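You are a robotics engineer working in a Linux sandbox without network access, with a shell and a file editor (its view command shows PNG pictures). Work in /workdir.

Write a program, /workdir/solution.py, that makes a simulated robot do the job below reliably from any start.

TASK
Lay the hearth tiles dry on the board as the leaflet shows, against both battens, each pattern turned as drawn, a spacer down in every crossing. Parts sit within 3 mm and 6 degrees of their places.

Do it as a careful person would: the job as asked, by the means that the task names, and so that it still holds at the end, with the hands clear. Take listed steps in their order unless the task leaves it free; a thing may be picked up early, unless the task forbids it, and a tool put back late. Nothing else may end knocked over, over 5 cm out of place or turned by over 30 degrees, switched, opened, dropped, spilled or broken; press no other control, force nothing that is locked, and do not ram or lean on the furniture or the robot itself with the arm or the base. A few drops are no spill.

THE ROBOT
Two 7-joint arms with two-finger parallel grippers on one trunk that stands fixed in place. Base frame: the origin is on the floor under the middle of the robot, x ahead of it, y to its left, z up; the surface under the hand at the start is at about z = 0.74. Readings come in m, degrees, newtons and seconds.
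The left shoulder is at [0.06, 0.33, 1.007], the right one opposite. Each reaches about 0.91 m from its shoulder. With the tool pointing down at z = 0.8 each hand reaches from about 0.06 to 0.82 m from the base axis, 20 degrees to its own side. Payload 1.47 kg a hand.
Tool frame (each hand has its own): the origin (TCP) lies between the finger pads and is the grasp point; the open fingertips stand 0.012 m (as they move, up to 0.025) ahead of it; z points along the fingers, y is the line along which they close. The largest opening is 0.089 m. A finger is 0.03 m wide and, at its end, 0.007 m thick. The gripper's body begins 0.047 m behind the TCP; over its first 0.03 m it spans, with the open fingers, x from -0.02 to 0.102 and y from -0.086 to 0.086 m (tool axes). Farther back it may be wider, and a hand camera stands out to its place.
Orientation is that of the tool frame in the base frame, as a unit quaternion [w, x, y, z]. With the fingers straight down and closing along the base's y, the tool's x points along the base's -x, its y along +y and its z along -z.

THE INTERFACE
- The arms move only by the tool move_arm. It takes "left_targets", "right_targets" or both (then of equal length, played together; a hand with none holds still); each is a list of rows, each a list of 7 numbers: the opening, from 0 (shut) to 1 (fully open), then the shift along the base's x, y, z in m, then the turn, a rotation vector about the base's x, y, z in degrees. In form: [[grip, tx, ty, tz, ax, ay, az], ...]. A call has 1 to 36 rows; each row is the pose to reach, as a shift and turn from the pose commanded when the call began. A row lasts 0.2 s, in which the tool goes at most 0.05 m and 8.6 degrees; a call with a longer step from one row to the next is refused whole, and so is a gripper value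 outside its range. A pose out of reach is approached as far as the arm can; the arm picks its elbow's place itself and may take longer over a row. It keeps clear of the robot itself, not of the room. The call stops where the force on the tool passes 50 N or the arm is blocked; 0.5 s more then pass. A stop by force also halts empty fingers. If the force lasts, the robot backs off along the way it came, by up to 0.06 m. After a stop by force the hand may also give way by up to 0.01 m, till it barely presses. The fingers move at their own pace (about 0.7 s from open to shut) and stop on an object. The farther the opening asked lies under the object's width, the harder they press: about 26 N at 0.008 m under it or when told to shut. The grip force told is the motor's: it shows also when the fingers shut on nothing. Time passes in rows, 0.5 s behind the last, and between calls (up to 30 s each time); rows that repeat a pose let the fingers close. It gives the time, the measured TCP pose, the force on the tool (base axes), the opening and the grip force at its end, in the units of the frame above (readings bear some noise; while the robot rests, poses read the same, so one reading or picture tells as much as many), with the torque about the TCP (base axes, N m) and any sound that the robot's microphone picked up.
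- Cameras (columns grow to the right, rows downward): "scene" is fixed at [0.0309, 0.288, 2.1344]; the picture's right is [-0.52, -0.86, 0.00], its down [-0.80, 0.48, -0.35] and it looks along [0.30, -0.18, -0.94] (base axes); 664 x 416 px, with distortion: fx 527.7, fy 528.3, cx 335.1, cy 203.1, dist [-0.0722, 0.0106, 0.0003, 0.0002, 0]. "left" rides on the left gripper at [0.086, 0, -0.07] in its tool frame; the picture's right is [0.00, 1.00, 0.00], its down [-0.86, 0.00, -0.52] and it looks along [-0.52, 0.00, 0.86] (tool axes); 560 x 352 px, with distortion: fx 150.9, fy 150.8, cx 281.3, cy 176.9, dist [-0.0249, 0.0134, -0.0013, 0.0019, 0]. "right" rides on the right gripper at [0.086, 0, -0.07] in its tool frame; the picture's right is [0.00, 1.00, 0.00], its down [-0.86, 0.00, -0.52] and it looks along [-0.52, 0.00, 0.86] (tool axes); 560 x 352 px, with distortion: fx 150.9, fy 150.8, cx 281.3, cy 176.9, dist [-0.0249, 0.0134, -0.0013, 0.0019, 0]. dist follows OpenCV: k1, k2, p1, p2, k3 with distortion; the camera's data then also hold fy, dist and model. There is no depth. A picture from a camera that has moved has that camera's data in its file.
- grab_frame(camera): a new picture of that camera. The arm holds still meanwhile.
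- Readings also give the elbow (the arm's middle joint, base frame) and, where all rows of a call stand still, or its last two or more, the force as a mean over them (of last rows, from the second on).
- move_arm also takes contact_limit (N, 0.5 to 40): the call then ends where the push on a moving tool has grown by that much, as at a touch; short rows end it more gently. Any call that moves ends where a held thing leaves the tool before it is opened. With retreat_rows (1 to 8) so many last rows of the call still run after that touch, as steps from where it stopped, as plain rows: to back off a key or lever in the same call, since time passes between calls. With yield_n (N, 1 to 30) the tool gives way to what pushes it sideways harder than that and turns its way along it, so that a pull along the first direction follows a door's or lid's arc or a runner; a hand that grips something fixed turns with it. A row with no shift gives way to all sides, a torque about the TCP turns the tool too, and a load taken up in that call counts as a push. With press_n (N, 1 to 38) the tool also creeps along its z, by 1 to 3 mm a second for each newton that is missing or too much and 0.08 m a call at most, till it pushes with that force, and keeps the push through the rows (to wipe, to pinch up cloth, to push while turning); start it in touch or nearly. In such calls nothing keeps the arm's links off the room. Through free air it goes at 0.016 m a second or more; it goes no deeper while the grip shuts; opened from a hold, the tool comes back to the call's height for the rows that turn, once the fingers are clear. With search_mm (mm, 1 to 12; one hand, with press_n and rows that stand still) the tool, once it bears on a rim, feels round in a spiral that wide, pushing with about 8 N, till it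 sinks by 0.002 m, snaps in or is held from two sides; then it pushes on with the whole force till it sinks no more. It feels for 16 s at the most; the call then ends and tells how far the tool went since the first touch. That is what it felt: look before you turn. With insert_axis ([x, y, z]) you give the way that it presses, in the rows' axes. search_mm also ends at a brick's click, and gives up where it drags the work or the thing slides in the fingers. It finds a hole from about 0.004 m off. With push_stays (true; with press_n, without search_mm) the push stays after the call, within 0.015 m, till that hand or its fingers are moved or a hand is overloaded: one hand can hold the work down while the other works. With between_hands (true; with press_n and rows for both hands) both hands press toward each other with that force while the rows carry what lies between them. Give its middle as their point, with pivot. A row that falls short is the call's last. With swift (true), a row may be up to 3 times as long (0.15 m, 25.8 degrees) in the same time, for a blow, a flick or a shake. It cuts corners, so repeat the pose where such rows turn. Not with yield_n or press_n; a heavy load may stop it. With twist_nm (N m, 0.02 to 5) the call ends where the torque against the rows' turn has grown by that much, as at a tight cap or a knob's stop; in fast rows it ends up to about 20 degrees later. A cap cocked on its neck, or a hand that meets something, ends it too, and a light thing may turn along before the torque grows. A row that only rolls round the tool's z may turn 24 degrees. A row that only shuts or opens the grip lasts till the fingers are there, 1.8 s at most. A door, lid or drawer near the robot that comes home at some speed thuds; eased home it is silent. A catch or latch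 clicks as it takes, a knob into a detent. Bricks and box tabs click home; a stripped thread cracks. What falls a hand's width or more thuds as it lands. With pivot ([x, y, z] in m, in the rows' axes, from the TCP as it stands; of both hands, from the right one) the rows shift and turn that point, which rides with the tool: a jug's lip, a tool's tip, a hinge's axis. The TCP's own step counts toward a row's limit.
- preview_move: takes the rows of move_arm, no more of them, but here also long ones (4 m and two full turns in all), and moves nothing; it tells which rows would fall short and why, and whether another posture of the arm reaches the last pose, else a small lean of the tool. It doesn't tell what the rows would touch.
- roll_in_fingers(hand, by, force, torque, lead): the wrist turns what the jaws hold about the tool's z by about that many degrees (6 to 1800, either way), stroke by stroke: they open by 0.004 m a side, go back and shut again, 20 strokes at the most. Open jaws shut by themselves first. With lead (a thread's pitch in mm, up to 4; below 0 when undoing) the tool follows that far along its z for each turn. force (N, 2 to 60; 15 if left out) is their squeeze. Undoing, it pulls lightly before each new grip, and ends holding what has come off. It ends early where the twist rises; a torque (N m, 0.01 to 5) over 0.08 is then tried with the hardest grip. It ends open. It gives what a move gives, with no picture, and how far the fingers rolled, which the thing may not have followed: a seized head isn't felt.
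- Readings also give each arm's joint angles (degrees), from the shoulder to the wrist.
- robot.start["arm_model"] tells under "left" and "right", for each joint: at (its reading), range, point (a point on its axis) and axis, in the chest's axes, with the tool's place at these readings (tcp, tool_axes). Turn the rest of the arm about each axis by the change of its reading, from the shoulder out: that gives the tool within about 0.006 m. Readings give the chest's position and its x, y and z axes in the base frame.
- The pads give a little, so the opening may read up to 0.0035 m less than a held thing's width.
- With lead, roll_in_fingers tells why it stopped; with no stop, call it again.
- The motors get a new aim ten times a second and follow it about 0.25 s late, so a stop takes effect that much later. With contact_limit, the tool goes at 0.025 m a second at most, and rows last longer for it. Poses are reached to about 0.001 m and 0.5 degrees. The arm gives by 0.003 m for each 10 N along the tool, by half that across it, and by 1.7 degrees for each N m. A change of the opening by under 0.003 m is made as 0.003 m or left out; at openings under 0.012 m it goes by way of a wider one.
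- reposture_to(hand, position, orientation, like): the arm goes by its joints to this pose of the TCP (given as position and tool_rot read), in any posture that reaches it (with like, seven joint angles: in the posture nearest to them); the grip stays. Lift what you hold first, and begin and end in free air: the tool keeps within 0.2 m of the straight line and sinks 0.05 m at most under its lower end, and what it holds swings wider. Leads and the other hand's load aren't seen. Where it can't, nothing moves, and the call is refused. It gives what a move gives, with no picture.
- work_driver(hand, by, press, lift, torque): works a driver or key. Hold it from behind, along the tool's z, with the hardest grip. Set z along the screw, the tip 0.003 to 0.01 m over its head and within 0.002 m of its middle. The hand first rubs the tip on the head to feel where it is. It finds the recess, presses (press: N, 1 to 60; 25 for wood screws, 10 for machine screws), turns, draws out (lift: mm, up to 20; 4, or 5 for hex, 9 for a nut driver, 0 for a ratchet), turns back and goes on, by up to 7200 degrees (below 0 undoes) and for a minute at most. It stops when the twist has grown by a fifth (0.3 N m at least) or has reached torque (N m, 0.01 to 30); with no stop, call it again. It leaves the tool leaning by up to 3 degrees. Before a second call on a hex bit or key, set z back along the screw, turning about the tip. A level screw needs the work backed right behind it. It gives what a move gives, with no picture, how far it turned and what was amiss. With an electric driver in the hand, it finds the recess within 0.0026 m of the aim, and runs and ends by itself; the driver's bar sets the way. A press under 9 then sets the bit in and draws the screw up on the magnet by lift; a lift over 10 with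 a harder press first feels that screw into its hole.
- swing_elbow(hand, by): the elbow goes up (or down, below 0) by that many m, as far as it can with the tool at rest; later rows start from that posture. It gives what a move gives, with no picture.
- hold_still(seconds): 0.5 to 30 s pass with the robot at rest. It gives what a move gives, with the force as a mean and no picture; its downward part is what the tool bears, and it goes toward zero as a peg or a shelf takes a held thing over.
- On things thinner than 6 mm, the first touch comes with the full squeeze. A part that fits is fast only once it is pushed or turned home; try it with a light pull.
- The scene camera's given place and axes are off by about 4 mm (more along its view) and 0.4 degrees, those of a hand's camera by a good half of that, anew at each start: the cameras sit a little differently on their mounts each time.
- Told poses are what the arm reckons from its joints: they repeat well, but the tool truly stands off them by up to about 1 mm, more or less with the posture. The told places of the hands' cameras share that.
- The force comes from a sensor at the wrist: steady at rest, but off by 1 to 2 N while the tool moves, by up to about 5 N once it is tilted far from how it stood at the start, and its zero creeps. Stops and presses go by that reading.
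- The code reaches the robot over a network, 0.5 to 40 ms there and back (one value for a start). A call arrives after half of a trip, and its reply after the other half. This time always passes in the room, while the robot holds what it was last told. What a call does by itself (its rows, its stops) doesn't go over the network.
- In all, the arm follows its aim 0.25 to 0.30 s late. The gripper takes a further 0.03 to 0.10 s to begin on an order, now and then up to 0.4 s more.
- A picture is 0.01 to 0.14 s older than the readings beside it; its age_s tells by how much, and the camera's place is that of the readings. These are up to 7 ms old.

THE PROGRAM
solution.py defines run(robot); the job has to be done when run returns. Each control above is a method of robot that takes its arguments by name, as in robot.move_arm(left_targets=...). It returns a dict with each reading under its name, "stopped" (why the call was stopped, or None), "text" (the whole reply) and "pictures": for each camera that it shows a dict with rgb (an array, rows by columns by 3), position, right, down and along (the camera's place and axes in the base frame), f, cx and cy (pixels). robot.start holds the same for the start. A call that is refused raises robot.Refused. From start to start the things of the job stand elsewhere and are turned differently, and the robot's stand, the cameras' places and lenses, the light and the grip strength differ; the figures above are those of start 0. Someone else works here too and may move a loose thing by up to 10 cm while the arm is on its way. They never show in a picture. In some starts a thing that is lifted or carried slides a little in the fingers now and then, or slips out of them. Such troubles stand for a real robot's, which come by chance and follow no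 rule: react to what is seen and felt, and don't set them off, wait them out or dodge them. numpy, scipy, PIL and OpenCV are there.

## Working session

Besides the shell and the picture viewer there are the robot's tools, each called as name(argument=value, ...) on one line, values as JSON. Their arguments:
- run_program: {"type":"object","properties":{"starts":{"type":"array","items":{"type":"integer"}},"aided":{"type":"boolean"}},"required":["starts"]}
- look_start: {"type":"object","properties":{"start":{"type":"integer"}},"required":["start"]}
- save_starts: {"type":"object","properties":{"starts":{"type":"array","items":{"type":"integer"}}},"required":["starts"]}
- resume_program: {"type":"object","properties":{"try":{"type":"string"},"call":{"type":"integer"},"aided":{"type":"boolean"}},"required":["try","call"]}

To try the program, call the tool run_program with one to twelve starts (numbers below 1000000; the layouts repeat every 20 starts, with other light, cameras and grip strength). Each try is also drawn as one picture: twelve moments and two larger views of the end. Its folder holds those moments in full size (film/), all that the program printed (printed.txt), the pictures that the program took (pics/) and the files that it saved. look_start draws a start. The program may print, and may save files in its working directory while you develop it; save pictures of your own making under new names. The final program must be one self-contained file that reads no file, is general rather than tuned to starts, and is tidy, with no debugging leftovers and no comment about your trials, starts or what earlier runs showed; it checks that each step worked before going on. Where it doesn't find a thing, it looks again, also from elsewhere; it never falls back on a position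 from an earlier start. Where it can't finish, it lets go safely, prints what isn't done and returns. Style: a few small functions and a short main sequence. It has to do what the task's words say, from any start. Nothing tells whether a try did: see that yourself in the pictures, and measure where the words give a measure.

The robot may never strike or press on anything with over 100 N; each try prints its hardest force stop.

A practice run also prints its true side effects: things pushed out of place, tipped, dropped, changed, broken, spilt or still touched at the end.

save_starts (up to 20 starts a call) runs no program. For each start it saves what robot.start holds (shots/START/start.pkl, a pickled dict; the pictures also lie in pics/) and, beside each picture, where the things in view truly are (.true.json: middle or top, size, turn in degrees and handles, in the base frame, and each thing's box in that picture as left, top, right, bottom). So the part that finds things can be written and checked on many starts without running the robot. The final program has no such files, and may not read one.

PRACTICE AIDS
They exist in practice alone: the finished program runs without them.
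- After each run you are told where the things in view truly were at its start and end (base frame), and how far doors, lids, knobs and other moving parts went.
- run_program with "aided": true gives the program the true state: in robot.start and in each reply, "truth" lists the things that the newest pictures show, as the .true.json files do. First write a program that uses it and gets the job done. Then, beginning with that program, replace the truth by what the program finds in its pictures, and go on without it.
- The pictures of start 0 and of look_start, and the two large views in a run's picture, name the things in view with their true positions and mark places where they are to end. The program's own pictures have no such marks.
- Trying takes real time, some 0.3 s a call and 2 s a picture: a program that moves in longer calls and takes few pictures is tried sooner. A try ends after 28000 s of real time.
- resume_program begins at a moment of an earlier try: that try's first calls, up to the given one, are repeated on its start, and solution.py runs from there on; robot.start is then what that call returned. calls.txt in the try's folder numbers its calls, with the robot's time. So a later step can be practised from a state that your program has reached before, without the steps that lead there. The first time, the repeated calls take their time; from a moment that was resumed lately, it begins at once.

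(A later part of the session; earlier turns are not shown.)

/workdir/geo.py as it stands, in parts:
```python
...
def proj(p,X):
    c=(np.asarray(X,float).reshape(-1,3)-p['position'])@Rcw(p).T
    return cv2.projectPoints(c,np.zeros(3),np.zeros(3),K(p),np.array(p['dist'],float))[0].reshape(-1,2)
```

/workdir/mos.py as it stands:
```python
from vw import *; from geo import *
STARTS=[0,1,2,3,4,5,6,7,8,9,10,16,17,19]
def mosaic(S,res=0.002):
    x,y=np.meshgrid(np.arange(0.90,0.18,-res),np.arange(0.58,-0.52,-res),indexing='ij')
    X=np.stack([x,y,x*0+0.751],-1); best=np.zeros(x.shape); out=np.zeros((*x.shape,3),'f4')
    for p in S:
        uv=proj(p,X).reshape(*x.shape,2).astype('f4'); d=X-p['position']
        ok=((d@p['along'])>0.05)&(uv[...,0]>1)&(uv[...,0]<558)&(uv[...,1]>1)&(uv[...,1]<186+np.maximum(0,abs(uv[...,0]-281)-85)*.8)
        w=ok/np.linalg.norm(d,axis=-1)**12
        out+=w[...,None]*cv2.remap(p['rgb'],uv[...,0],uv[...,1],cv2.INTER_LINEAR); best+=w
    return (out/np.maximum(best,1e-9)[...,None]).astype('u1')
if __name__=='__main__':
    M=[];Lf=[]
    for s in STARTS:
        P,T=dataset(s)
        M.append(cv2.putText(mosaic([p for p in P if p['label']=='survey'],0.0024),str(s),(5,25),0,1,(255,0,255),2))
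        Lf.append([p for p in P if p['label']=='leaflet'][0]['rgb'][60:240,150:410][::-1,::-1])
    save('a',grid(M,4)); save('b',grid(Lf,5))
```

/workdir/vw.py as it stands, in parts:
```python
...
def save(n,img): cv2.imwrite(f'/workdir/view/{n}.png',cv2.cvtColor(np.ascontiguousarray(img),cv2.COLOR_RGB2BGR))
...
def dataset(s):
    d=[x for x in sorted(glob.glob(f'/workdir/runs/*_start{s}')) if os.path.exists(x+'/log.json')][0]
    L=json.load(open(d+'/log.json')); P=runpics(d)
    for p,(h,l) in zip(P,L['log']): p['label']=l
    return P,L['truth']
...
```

View /workdir/view/a.png

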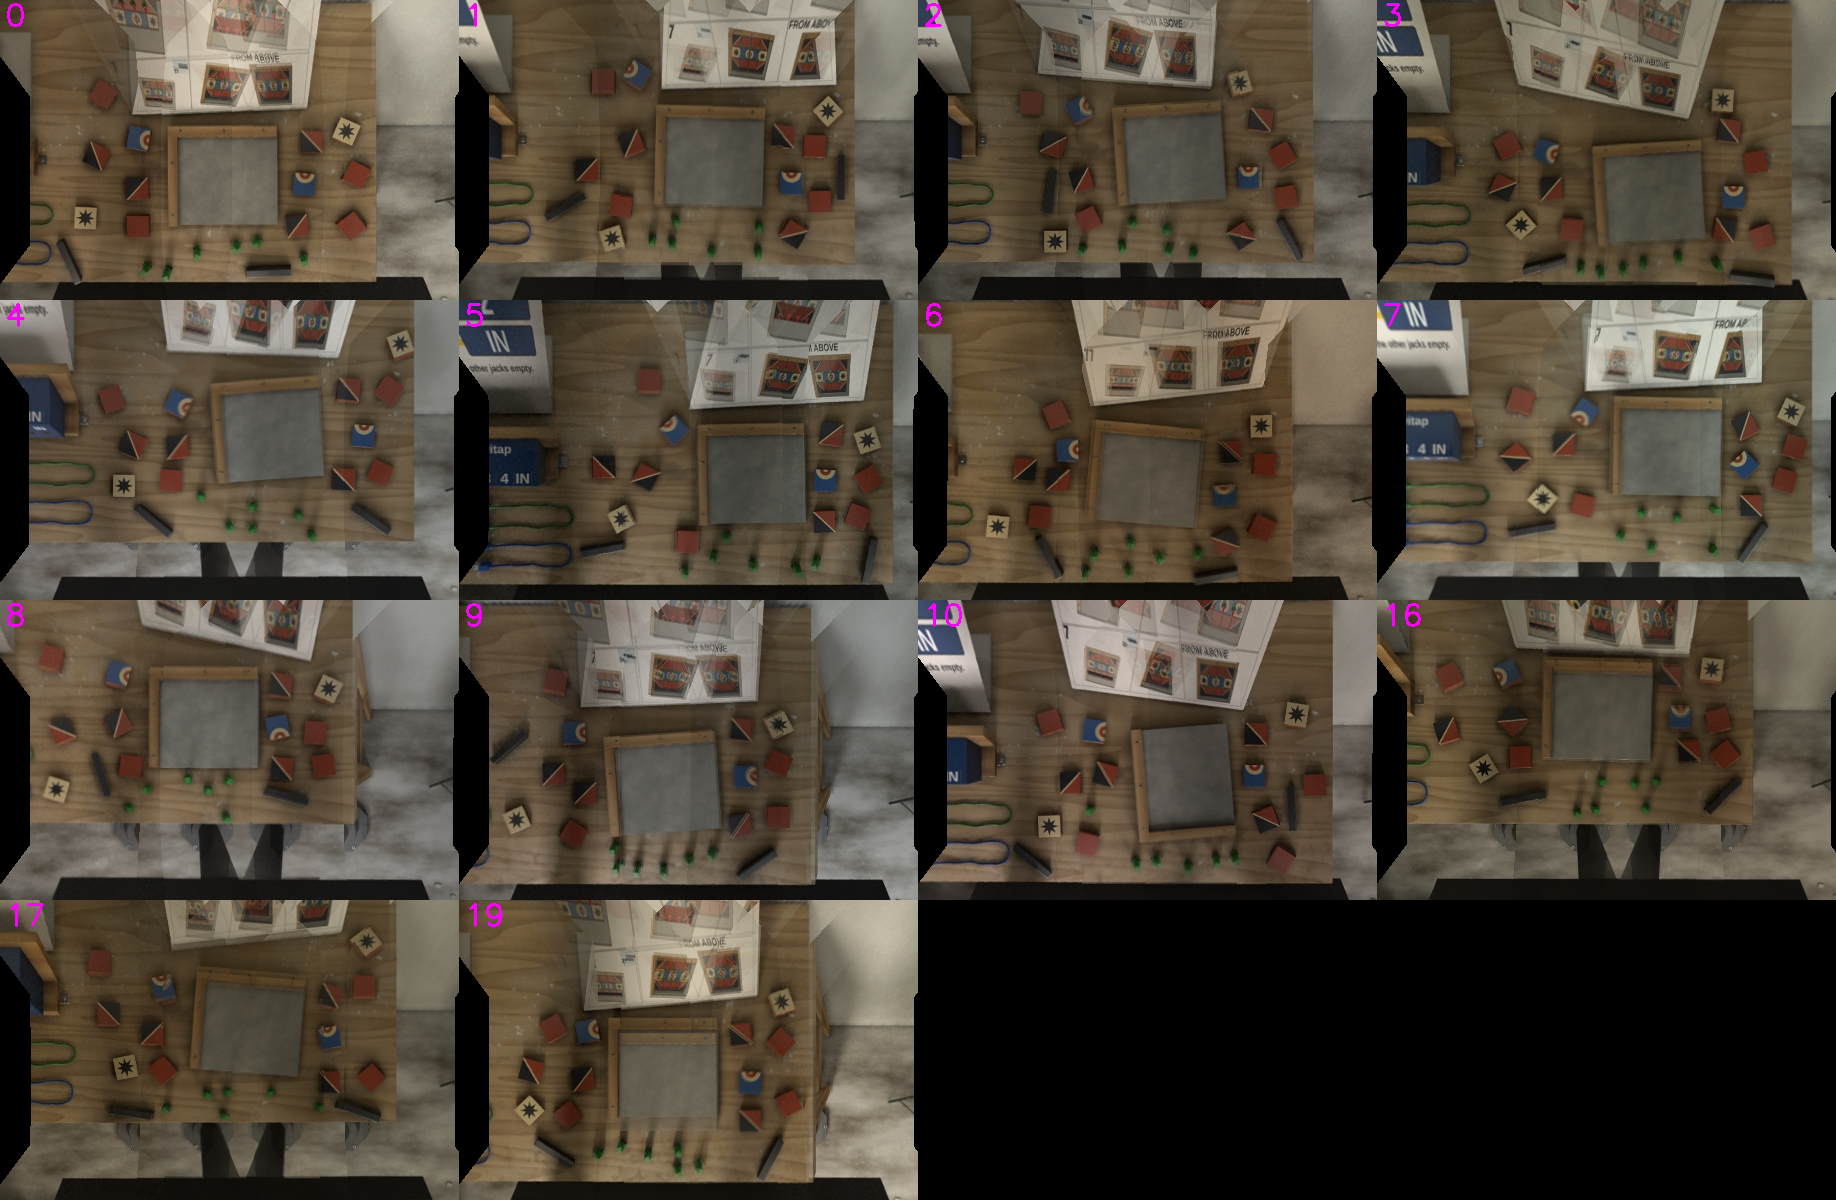

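View /workdir/view/b.png

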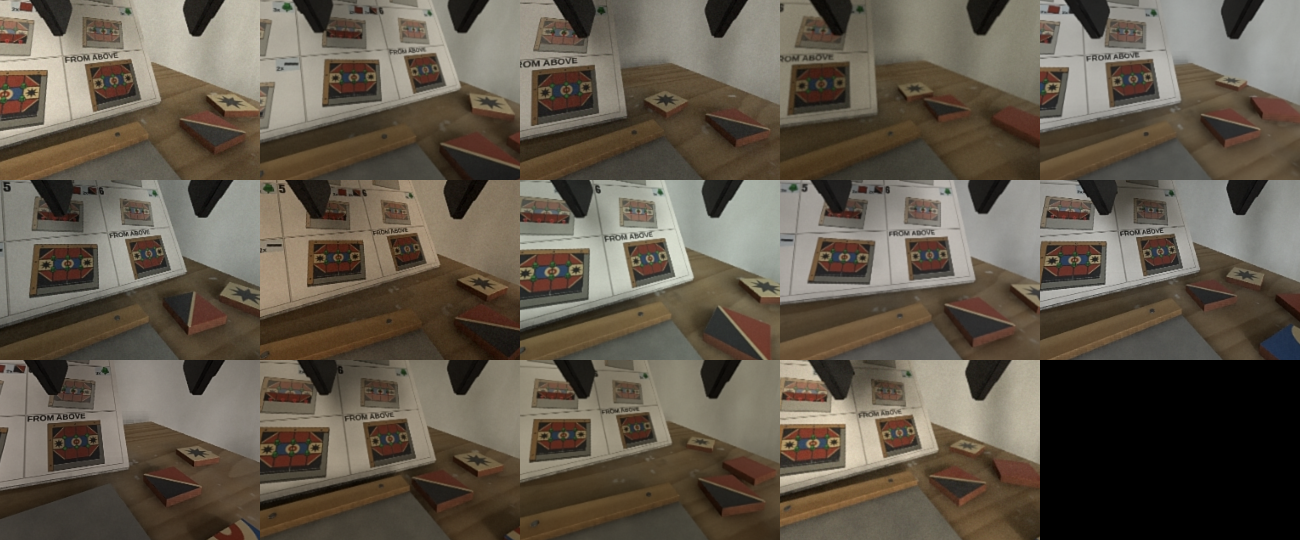

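```bash
cd /workdir
python3 - <<'E'
from mos import *
import ast
rows=[]
for s in [0,2,3,6,7,9,16]:
    P,T=dataset(s); r=[]
    for p in P:
        if '[' not in p['label']: continue
        c=ast.literal_eval('['+p['label'].split('[')[1]); t=[t for t in T if t['centre']==c][0]
        a=np.radians(t['yaw']); g=np.arange(-40,40,1/3)/1000*(0.5 if 'spacer' in t['name'] else 1)
        u,v=np.meshgrid(g,-g)
        X=np.stack([c[0]+u*np.cos(a)-v*np.sin(a),c[1]+u*np.sin(a)+v*np.cos(a),u*0+t['foot_top_z'][1]],-1)
        uv=proj(p,X).reshape(*u.shape,2).astype('f4')
        r.append(np.clip(1.4*cv2.remap(p['rgb'],uv[...,0],uv[...,1],cv2.INTER_CUBIC),0,255).astype('u1'))
    r=(r+[r[0]*0]*8)[:8]; rows.append(np.hstack(r))
save('a',np.vstack(rows))
E
```

```text
(no output)
```

View /workdir/view/a.png

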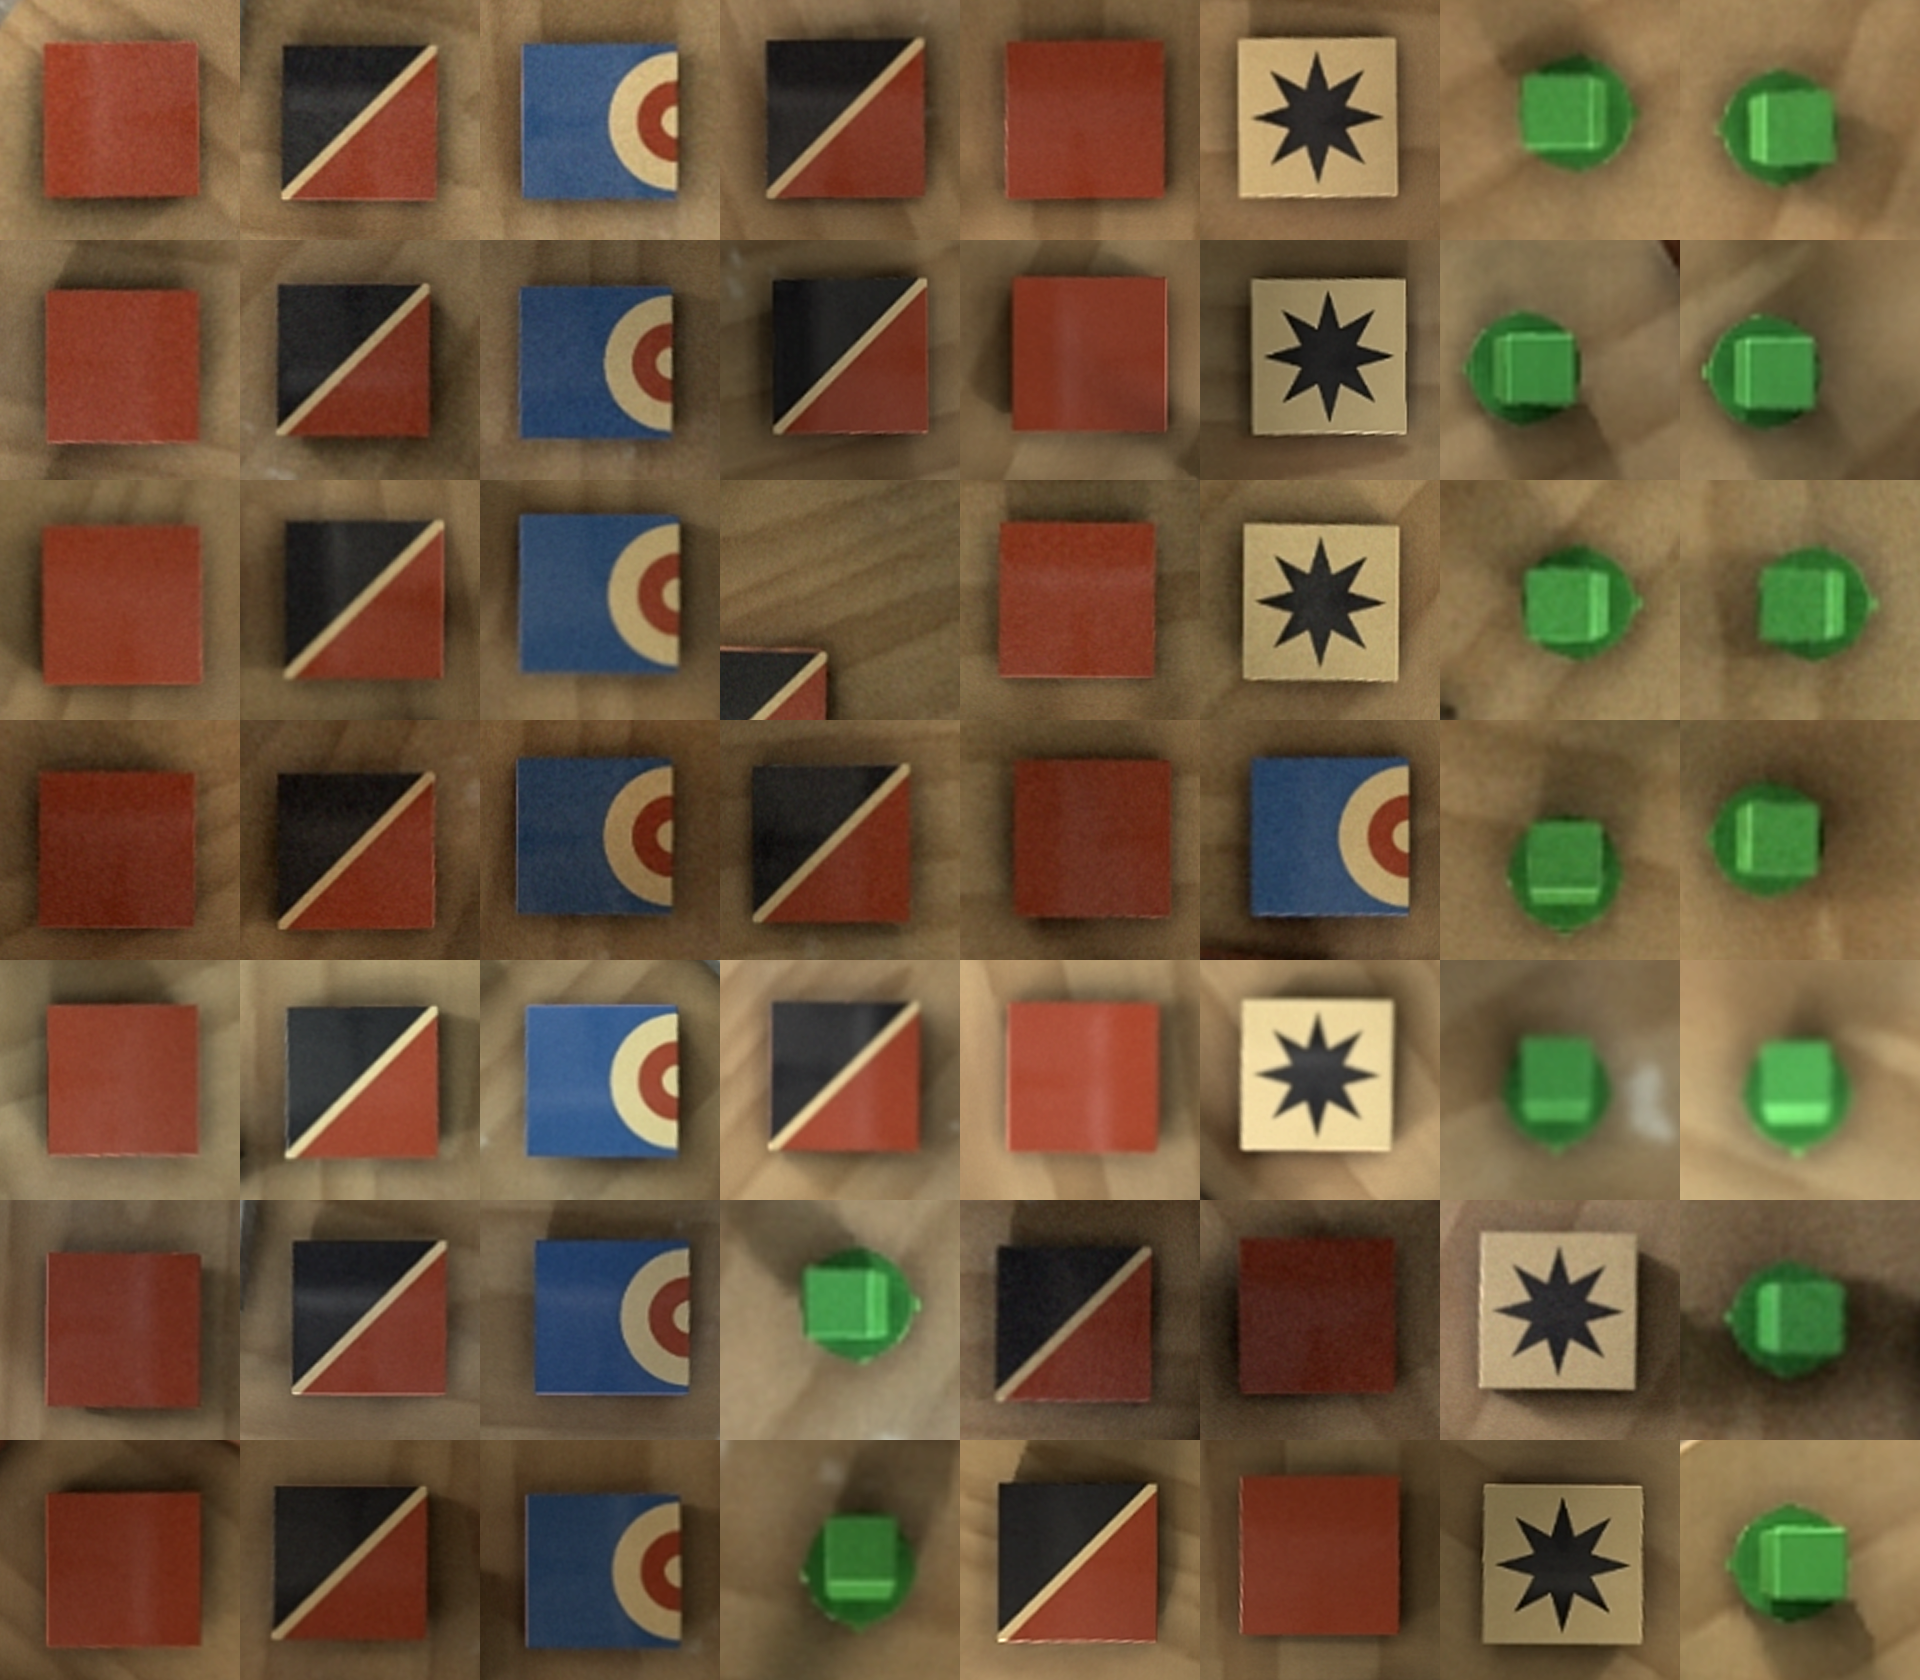

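```bash
cd /workdir
python3 - <<'E'
from mos import *
import ast
np.set_printoptions(precision=2,suppress=True,linewidth=200)
def feat(c): c=np.log(np.asarray(c,float)+6); return np.stack([c[...,0]-c[...,1],c[...,1]-c[...,2],c.mean(-1)],-1)
def samp(p,X):
    uv=proj(p,X); ok=(uv[:,0]>1)&(uv[:,0]<558)&(uv[:,1]>1)&(uv[:,1]<186)&((X-p['position'])@p['along']>.03)
    if ok.mean()<0.6: return None
    uv=uv[ok].round().astype(int); return np.median(p['rgb'][uv[:,1],uv[:,0]],0)
from collections import defaultdict
D=defaultdict(list)
for s in STARTS:
    P,T=dataset(s)
    for cam in ('left','right'):
        W=[];B=[]
        for p in P:
            if p['cam']!=cam or p['label']=='leaflet': continue
            f=feat(cv2.blur(p['rgb'],(5,5))[:186:3,::3]).reshape(-1,3)
            m=(f[:,0]>0.03)&(f[:,0]<.5)&(f[:,1]>.17)
            w=np.median(f[m],0); W.append(w); B.append(feat(np.median(p['rgb'][305:345,200:360].reshape(-1,3),0)))
            p['w']=w
        W=np.array(W);B=np.array(B)
        if s<5 or s==9: print(s,cam,'wood',np.median(W,0),W.std(0),'body',np.median(B,0),B.std(0),'diff',np.median(W-B,0))
        w0=np.median(W[:3],0)
        for p in P:
            if p['cam']!=cam or p['label']=='leaflet': continue
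            for t in T:
                a=np.radians(t['yaw']); R=np.array([[np.cos(a),-np.sin(a)],[np.sin(a),np.cos(a)]])
                if p['label']!='survey' and np.linalg.norm(t['centre'][:2]-p['position'][:2])>0.08: continue
                pts={'plain':[('red',0,0,.012)],'black':[('black',-.012,.012,.005)],'blue ':[('blue',-.013,0,.005)],'beige':[('beige',.02,.01,.001)],'green':[('green',0,0,.003)],'tile ':[('grey',0,0,.05),('batten',0.03,.105,.004),('batten',-.119,0.03,.004)]}[t['name'][:5]]
                for n,x,y,r in pts:
                    q=(np.array([x,y])+np.random.uniform(-r,r,(40,2)))@R.T+t['centre'][:2]
                    c=samp(p,np.c_[q,np.full(40,.76 if n=='batten' else .751)])
                    if c is not None: D[n,p['label']=='survey'].append(feat(c)-[w0[0],w0[1],p['w'][2]])
for k in sorted(D): print(k,len(D[k]),*[np.percentile(np.array(D[k])[:,i],[3,15,50,85,97]) for i in range(3)])
E
```

```text
0 left wood [0.21 0.35 4.38] [0.01 0.02 0.09] body [0.07 0.09 4.79] [0.01 0.02 0.18] diff [ 0.14  0.25 -0.45]
0 right wood [0.18 0.33 4.52] [0.01 0.02 0.1 ] body [0.05 0.09 5.06] [0.01 0.03 0.17] diff [ 0.13  0.23 -0.51]
1 left wood [0.18 0.34 4.31] [0.01 0.02 0.09] body [0.04 0.09 4.74] [0.01 0.02 0.26] diff [ 0.15  0.26 -0.51]
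1 right wood [0.17 0.31 4.32] [0.01 0.02 0.09] body [0.03 0.08 4.8 ] [0.01 0.02 0.13] diff [ 0.13  0.22 -0.5 ]
2 left wood [0.17 0.32 4.23] [0.01 0.02 0.12] body [0.03 0.08 4.77] [0.01 0.03 0.27] diff [ 0.14  0.25 -0.55]
2 right wood [0.18 0.32 4.28] [0.01 0.01 0.06] body [0.04 0.07 4.71] [0.01 0.03 0.15] diff [ 0.13  0.23 -0.42]
3 left wood [0.17 0.36 4.24] [0.01 0.02 0.07] body [0.04 0.11 4.75] [0.01 0.02 0.23] diff [ 0.14  0.26 -0.49]
3 right wood [0.18 0.36 4.22] [0.01 0.01 0.07] body [0.04 0.12 4.64] [0.01 0.02 0.13] diff [ 0.14  0.22 -0.45]
4 left wood [0.17 0.27 4.41] [0.01 0.01 0.08] body [0.03 0.02 5.  ] [0.01 0.02 0.21] diff [ 0.15  0.25 -0.53]
4 right wood [0.15 0.26 4.39] [0.   0.   0.05] body [0.01 0.02 4.9 ] [0.01 0.02 0.11] diff [ 0.15  0.24 -0.49]
9 left wood [0.19 0.28 4.22] [0.01 0.02 0.13] body [0.05 0.07 4.56] [0.02 0.04 0.27] diff [ 0.15  0.24 -0.42]
9 right wood [0.16 0.26 4.23] [0.01 0.02 0.1 ] body [-0.  -0.   4.9] [0.01 0.03 0.3 ] diff [ 0.16  0.28 -0.66]
('batten', False) 185 [-0.01  0.04  0.07  0.09  0.16] [-0.12  0.03  0.11  0.15  0.25] [-0.2  -0.11 -0.01  0.11  0.21]
('batten', True) 62 [-0.03  0.04  0.06  0.1   0.15] [-0.08  0.03  0.1   0.15  0.23] [-0.2  -0.1   0.01  0.12  0.23]
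('beige', False) 13 [-0.07 -0.07 -0.05 -0.04 -0.02] [-0.04 -0.02  0.    0.01  0.05] [0.29 0.35 0.41 0.46 0.54]
('beige', True) 37 [-0.08 -0.07 -0.06 -0.05  0.03] [-0.06 -0.03 -0.01  0.02  0.16] [0.25 0.34 0.4  0.5  0.61]
('black', False) 32 [-0.19 -0.17 -0.15 -0.13  0.01] [-0.35 -0.33 -0.29 -0.27  0.02] [-1.08 -0.99 -0.87 -0.7   0.03]
('black', True) 88 [-0.18 -0.17 -0.15 -0.13 -0.09] [-0.32 -0.3  -0.28 -0.24 -0.19] [-1.21 -1.02 -0.74 -0.54 -0.45]
('blue', False) 15 [-0.56 -0.55 -0.5  -0.48 -0.42] [-0.68 -0.67 -0.63 -0.62 -0.54] [-0.45 -0.29 -0.18 -0.14 -0.13]
('blue', True) 46 [-0.56 -0.54 -0.47 -0.39 -0.35] [-0.67 -0.65 -0.61 -0.56 -0.5 ] [-0.37 -0.3  -0.24 -0.13 -0.11]
('green', False) 79 [-0.91 -0.88 -0.85 -0.81 -0.77] [0.38 0.4  0.43 0.5  0.53] [-0.7  -0.45 -0.25 -0.16 -0.1 ]
('green', True) 90 [-0.96 -0.87 -0.8  -0.74 -0.68] [0.33 0.39 0.52 0.61 0.7 ] [-1.02 -0.88 -0.71 -0.21 -0.07]
('grey', False) 124 [-0.16 -0.15 -0.15 -0.14 -0.05] [-0.22 -0.22 -0.2  -0.19 -0.05] [-0.01  0.07  0.17  0.29  0.37]
('grey', True) 31 [-0.16 -0.15 -0.15 -0.14 -0.1 ] [-0.22 -0.22 -0.2  -0.18 -0.13] [0.01 0.06 0.17 0.25 0.34]
('red', False) 28 [0.49 0.5  0.53 0.57 0.59] [-0.04 -0.03 -0.    0.03  0.07] [-0.52 -0.39 -0.3  -0.23 -0.17]
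('red', True) 78 [0.34 0.39 0.51 0.58 0.65] [-0.12 -0.09 -0.01  0.07  0.17] [-0.55 -0.45 -0.27 -0.17 -0.08]
```

```bash
cd /workdir && ls -la && cat vw.py geo.py mos.py && cat src/hand0.py && ls src runs | head -80
```

```text
total 76
drwxr-xr-x  8 agent agent 4096 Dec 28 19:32 .
drwxr-xr-x 22 root  root  4096 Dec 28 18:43 ..
-rw-r--r--  1 agent agent  630 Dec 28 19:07 geo.py
-rw-r--r--  1 agent agent 1042 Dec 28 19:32 mos.py
drwxr-xr-x  2 agent agent 4096 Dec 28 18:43 pics
-rw-r--r--  1 agent agent 1427 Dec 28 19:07 plib.py
-rw-r--r--  1 agent agent 1099 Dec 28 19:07 probe1.py
-rw-r--r--  1 agent agent 1257 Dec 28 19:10 probe2.py
-rw-r--r--  1 agent agent 1944 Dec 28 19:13 probe3.py
-rw-r--r--  1 agent agent 1948 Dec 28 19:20 probe4.py
-rw-r--r--  1 agent agent 1423 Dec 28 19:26 probe5.py
drwxr-xr-x 21 agent agent 4096 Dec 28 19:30 runs
drwxr-xr-x 22 agent agent 4096 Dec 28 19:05 shots
-rw-r--r--  1 agent agent 3753 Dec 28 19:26 solution.py
drwxr-xr-x  2 agent agent 4096 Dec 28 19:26 src
drwxr-xr-x  3 agent agent 4096 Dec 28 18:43 start0
drwxr-xr-x  2 agent agent 4096 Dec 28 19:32 view
-rw-r--r--  1 agent agent 1336 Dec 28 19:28 vw.py
import pickle, cv2, numpy as np, sys
def load(s): return pickle.load(open(f'/workdir/shots/{s}/start.pkl','rb'))
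def save(n,img): cv2.imwrite(f'/workdir/view/{n}.png',cv2.cvtColor(np.ascontiguousarray(img),cv2.COLOR_RGB2BGR))
import json
def truth(s):
    th={}
    for c in ['scene','left','right']:
        for t in json.load(open(f'/workdir/shots/{s}/pics/000_{c}.true.json'))['things']:
            th[(t['name'],tuple(t['centre']))]=t
    return list(th.values())
import glob, os
def runpics(d):
    out=[]
    for f in sorted(glob.glob(f'{d}/pics/*.png'),key=lambda f:int(os.path.basename(f).split('_')[0])):
        if os.path.basename(f).startswith('000'): continue
        p=json.load(open(f[:-4]+'.json')); p['rgb']=cv2.cvtColor(cv2.imread(f),cv2.COLOR_BGR2RGB); p['file']=f; p['cam']=f[:-4].split('_')[-1]
        for k in ('position','right','down','along','dist'): p[k]=np.array(p[k],float)
        out.append(p)
    return out
def dataset(s):
    d=[x for x in sorted(glob.glob(f'/workdir/runs/*_start{s}')) if os.path.exists(x+'/log.json')][0]
    L=json.load(open(d+'/log.json')); P=runpics(d)
    for p,(h,l) in zip(P,L['log']): p['label']=l
    return P,L['truth']
def grid(ims,n):
    ims=list(ims)
    while len(ims)%n: ims.append(ims[0]*0)
    return np.vstack([np.hstack(ims[i:i+n]) for i in range(0,len(ims),n)])
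import numpy as np, cv2
def K(p): return np.array([[p['f'],0,p['cx']],[0,p.get('fy',p['f']),p['cy']],[0,0,1.]])
def Rcw(p): return np.array([p['right'],p['down'],p['along']],float)
def rays(p,uv):
    n=cv2.undistortPoints(np.array(uv,float).reshape(-1,1,2),K(p),np.array(p['dist'],float)).reshape(-1,2)
    return np.c_[n,np.ones(len(n))]@Rcw(p)
def onz(p,uv,z):
    r=rays(p,uv); o=np.array(p['position']); return o+r*((z-o[2])/r[:,2])[:,None]
def proj(p,X):
    c=(np.asarray(X,float).reshape(-1,3)-p['position'])@Rcw(p).T
    return cv2.projectPoints(c,np.zeros(3),np.zeros(3),K(p),np.array(p['dist'],float))[0].reshape(-1,2)
from vw import *; from geo import *
STARTS=[0,1,2,3,4,5,6,7,8,9,10,16,17,19]
def mosaic(S,res=0.002):
    x,y=np.meshgrid(np.arange(0.90,0.18,-res),np.arange(0.58,-0.52,-res),indexing='ij')
    X=np.stack([x,y,x*0+0.751],-1); best=np.zeros(x.shape); out=np.zeros((*x.shape,3),'f4')
    for p in S:
        uv=proj(p,X).reshape(*x.shape,2).astype('f4'); d=X-p['position']
        ok=((d@p['along'])>0.05)&(uv[...,0]>1)&(uv[...,0]<558)&(uv[...,1]>1)&(uv[...,1]<186+np.maximum(0,abs(uv[...,0]-281)-85)*.8)
        w=ok/np.linalg.norm(d,axis=-1)**12
        out+=w[...,None]*cv2.remap(p['rgb'],uv[...,0],uv[...,1],cv2.INTER_LINEAR); best+=w
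    return (out/np.maximum(best,1e-9)[...,None]).astype('u1')
if __name__=='__main__':
    M=[];Lf=[]
    for s in STARTS:
        P,T=dataset(s)
        M.append(cv2.putText(mosaic([p for p in P if p['label']=='survey'],0.0024),str(s),(5,25),0,1,(255,0,255),2))
        Lf.append([p for p in P if p['label']=='leaflet'][0]['rgb'][60:240,150:410][::-1,::-1])
    save('a',grid(M,4)); save('b',grid(Lf,5))
import numpy as np, json
from scipy.spatial.transform import Rotation
DOWN = np.diag([-1.0, 1.0, -1.0])
def heading(a): return np.array([np.cos(np.radians(a)), np.sin(np.radians(a))])
def tool_axes(yaw, lean=0.0):
    return Rotation.from_euler('ZY', [yaw, -lean], degrees=True).as_matrix() @ DOWN
class Hand:
    def __init__(s, robot, name):
        s.robot, s.name, s.side = robot, name, 1 if name == 'left' else -1
        s.shoulder = np.array([0.06, 0.33*s.side]); s.grip=1
        x,y,z,w=Rotation.from_matrix(tool_axes(60*s.side)).as_quat()
        r=robot.reposture_to(hand=name,position=[0.36,s.side*0.36,1.0],orientation=[w,x,y,z],like=[30,-20,-20,125,-10,75,-115])
        s.reply=r; s.aim=np.array([0.36,s.side*0.36,1.0]); s.yaw=60*s.side; s.lean=0
    def azimuth(s,p):
        d=np.asarray(p)[:2]-s.shoulder; return np.degrees(np.arctan2(d[1],d[0]))
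    def wrist(s,p,yaw): return (s.side*(yaw-s.azimuth(p)))%360
    def move(s,p,yaw=None,lean=0,grip=None,step=0.04,limit=None):
        p=np.array(p,float); yaw=s.yaw if yaw is None else yaw
        if grip is not None: s.grip=grip
        y1=s.yaw+s.side*(s.wrist(p,yaw)-s.wrist(s.aim,s.yaw))+s.azimuth(p)-s.azimuth(s.aim)
        a=np.r_[s.aim,s.yaw,s.lean]; b=np.r_[p,y1,lean]
        n=int(max(1,np.ceil(max(np.linalg.norm(p-s.aim)/step,np.hypot(*(b-a)[3:])/8))))
        way=[a+(b-a)*k/n for k in range(1,n+1)]+[b]
        size=36 if abs(b[3]-a[3])<170 else 21
        for i in range(0,len(way),size):
            R0=tool_axes(s.yaw,s.lean)
            rows=[[s.grip,*map(float,q[:3]-s.aim),*map(float,Rotation.from_matrix(tool_axes(*q[3:])@R0.T).as_rotvec(degrees=True))] for q in way[i:i+size]]
            s.reply=s.robot.move_arm(**{s.name+'_targets':rows},**({'contact_limit':limit} if limit else {}))
            q=way[i:i+size][-1]; s.aim,s.yaw,s.lean=q[:3],q[3],q[4]
            got=np.array(s.reply[s.name+'_position'])
            if s.reply['stopped'] or np.linalg.norm(got-s.aim)>0.003:
                print('off',s.name,s.reply['stopped'],got,s.aim,s.yaw); s.aim=got; return False
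        return True
    def look(s,xy,z,yaw,label):
        s.move([*(np.array(xy)+0.086*heading(yaw)),z-0.07],yaw)
        r=s.robot.grab_frame(camera=s.name); LOG.append((s.name,label)); return r
    def park(s): s.move([0.32,s.side*0.40,0.98],60*s.side)
LOG=[]
runs:
002_start10
003_start10
004_start10
005_start10
006_start1
007_start0
007_start16
008_start1
008_start10
008_start17
008_start19
008_start2
008_start3
008_start4
008_start5
008_start6
008_start7
008_start8
008_start9

src:
hand0.py
```

View /workdir/start0/pics/000_scene.png

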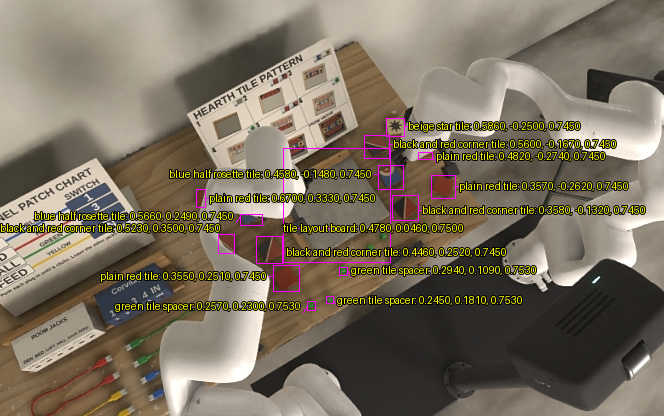

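```bash
cd /workdir && python mos.py && cat probe5.py && python -c "
from vw import *
P,T=dataset(0)
for t in T: print(t)
print([ (p['cam'],p['label']) for p in P])
print(P[0].keys())
"
```

```text
def run(robot):
    H=[Hand(robot,'right'),Hand(robot,'left')]
    th={}
    for t in robot.start['truth']: th[(t['name'],tuple(t['centre']))]=t
    th=list(th.values()); c=np.array(th[0]['centre'][:2])
    for h in H:
        s=h.side
        for y in (0.33,0.11,-0.11): h.look([0.49,s*y],1.01,90*s,'survey')
        for d,yaw,z in (([0,-0.05*s],90*s,0.99),([-0.05,0],10*s,0.99),([-0.04,0.04*s],45*s,0.92),([0.03,0.06*s],90*s,0.88),([-0.05,-0.07*s],90*s,0.88),([-0.08,0.0],5*s,0.88),([0.02,-0.03*s],140*s,0.90)):
            yy=yaw
            if np.linalg.norm(c+d+0.086*heading(yy)-h.shoulder)<0.70: h.look(c+d,z,yaw,'cal')
        h.move([*h.aim[:2],0.85])
        n=0
        for t in th[1:]:
            p=np.array(t['centre'][:2])
            if (p[1]-c[1])*s<0 or p[0]>c[0]+0.08 or np.linalg.norm(p-h.shoulder)>0.65: continue
            if 'spacer' not in t['name']:
                n+=1
                if n>3: continue
            yaw=h.azimuth(p)+s*20
            yaw+= s*((s*(t['yaw']-yaw))%90)
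            h.look(p-0.025*heading(yaw),0.875,yaw,t['name']+str(t['centre']))
        if s==1:
            q=np.array([0.42,0.20]); h.move([*h.aim[:2],0.9])
        else:
            h.move([*h.aim[:2],0.9]); h.move([min(c[0]+0.08,0.70),c[1]-0.10,0.88],-25,45)
            robot.grab_frame(camera='right'); LOG.append(('right','leaflet'))
        h.park()
    json.dump({'log':LOG,'truth':th},open('log.json','w'))
{'name': 'tile layout board', 'centre': [0.478, 0.046, 0.75], 'size': [0.26, 0.232, 0.02], 'yaw': -90.0, 'tilt': 0, 'foot_top_z': [0.74, 0.76]}
{'name': 'black and red corner tile', 'centre': [0.523, 0.35, 0.745], 'size': [0.052, 0.052, 0.011], 'yaw': -25.0, 'tilt': 0, 'foot_top_z': [0.74, 0.751]}
{'name': 'plain red tile', 'centre': [0.355, 0.251, 0.745], 'size': [0.052, 0.052, 0.011], 'yaw': 1.0, 'tilt': 0, 'foot_top_z': [0.74, 0.751]}
{'name': 'plain red tile', 'centre': [0.357, -0.262, 0.745], 'size': [0.052, 0.052, 0.011], 'yaw': 128.0, 'tilt': 0, 'foot_top_z': [0.74, 0.751]}
{'name': 'black and red corner tile', 'centre': [0.358, -0.132, 0.745], 'size': [0.052, 0.052, 0.011], 'yaw': -82.0, 'tilt': 0, 'foot_top_z': [0.74, 0.751]}
{'name': 'beige star tile', 'centre': [0.586, -0.25, 0.745], 'size': [0.052, 0.052, 0.011], 'yaw': -114.0, 'tilt': 0, 'foot_top_z': [0.74, 0.751]}
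{'name': 'blue half rosette tile', 'centre': [0.566, 0.249, 0.745], 'size': [0.052, 0.052, 0.011], 'yaw': -100.0, 'tilt': 0, 'foot_top_z': [0.74, 0.751]}
{'name': 'blue half rosette tile', 'centre': [0.458, -0.148, 0.745], 'size': [0.052, 0.052, 0.011], 'yaw': -5.0, 'tilt': 0, 'foot_top_z': [0.74, 0.751]}
{'name': 'beige star tile', 'centre': [0.376, 0.376, 0.745], 'size': [0.052, 0.052, 0.011], 'yaw': -93.0, 'tilt': 0, 'foot_top_z': [0.74, 0.751]}
{'name': 'black and red corner tile', 'centre': [0.446, 0.252, 0.745], 'size': [0.052, 0.052, 0.011], 'yaw': -88.0, 'tilt': 0, 'foot_top_z': [0.74, 0.751]}
{'name': 'plain red tile', 'centre': [0.67, 0.333, 0.745], 'size': [0.052, 0.052, 0.011], 'yaw': -31.0, 'tilt': 0, 'foot_top_z': [0.74, 0.751]}
{'name': 'plain red tile', 'centre': [0.482, -0.274, 0.745], 'size': [0.052, 0.052, 0.011], 'yaw': -117.0, 'tilt': 0, 'foot_top_z': [0.74, 0.751]}
{'name': 'black and red corner tile', 'centre': [0.56, -0.167, 0.745], 'size': [0.052, 0.052, 0.011], 'yaw': -2.0, 'tilt': 0, 'foot_top_z': [0.74, 0.751]}
{'name': 'green tile spacer', 'centre': [0.257, 0.23, 0.753], 'size': [0.022, 0.022, 0.026], 'yaw': -125.0, 'tilt': 0, 'foot_top_z': [0.74, 0.766]}
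{'name': 'green tile spacer', 'centre': [0.245, 0.181, 0.753], 'size': [0.022, 0.022, 0.026], 'yaw': 20.0, 'tilt': 0, 'foot_top_z': [0.74, 0.766]}
{'name': 'green tile spacer', 'centre': [0.294, 0.109, 0.753], 'size': [0.022, 0.022, 0.026], 'yaw': 68.0, 'tilt': 0, 'foot_top_z': [0.74, 0.766]}
[('right', 'survey'), ('right', 'survey'), ('right', 'survey'), ('right', 'cal'), ('right', 'cal'), ('right', 'cal'), ('right', 'cal'), ('right', 'cal'), ('right', 'cal'), ('right', 'cal'), ('right', 'plain red tile[0.357, -0.262, 0.745]'), ('right', 'black and red corner tile[0.358, -0.132, 0.745]'), ('right', 'blue half rosette tile[0.458, -0.148, 0.745]'), ('right', 'leaflet'), ('left', 'survey'), ('left', 'survey'), ('left', 'survey'), ('left', 'cal'), ('left', 'cal'), ('left', 'cal'), ('left', 'cal'), ('left', 'cal'), ('left', 'cal'), ('left', 'cal'), ('left', 'black and red corner tile[0.523, 0.35, 0.745]'), ('left', 'plain red tile[0.355, 0.251, 0.745]'), ('left', 'beige star tile[0.376, 0.376, 0.745]'), ('left', 'green tile spacer[0.257, 0.23, 0.753]'), ('left', 'green tile spacer[0.245, 0.181, 0.753]'), ('left', 'green tile spacer[0.294, 0.109, 0.753]')]
dict_keys(['position', 'right', 'down', 'along', 'f', 'cx', 'cy', 'fy', 'dist', 'model', 'age_s', 'rgb', 'file', 'cam', 'label'])
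```

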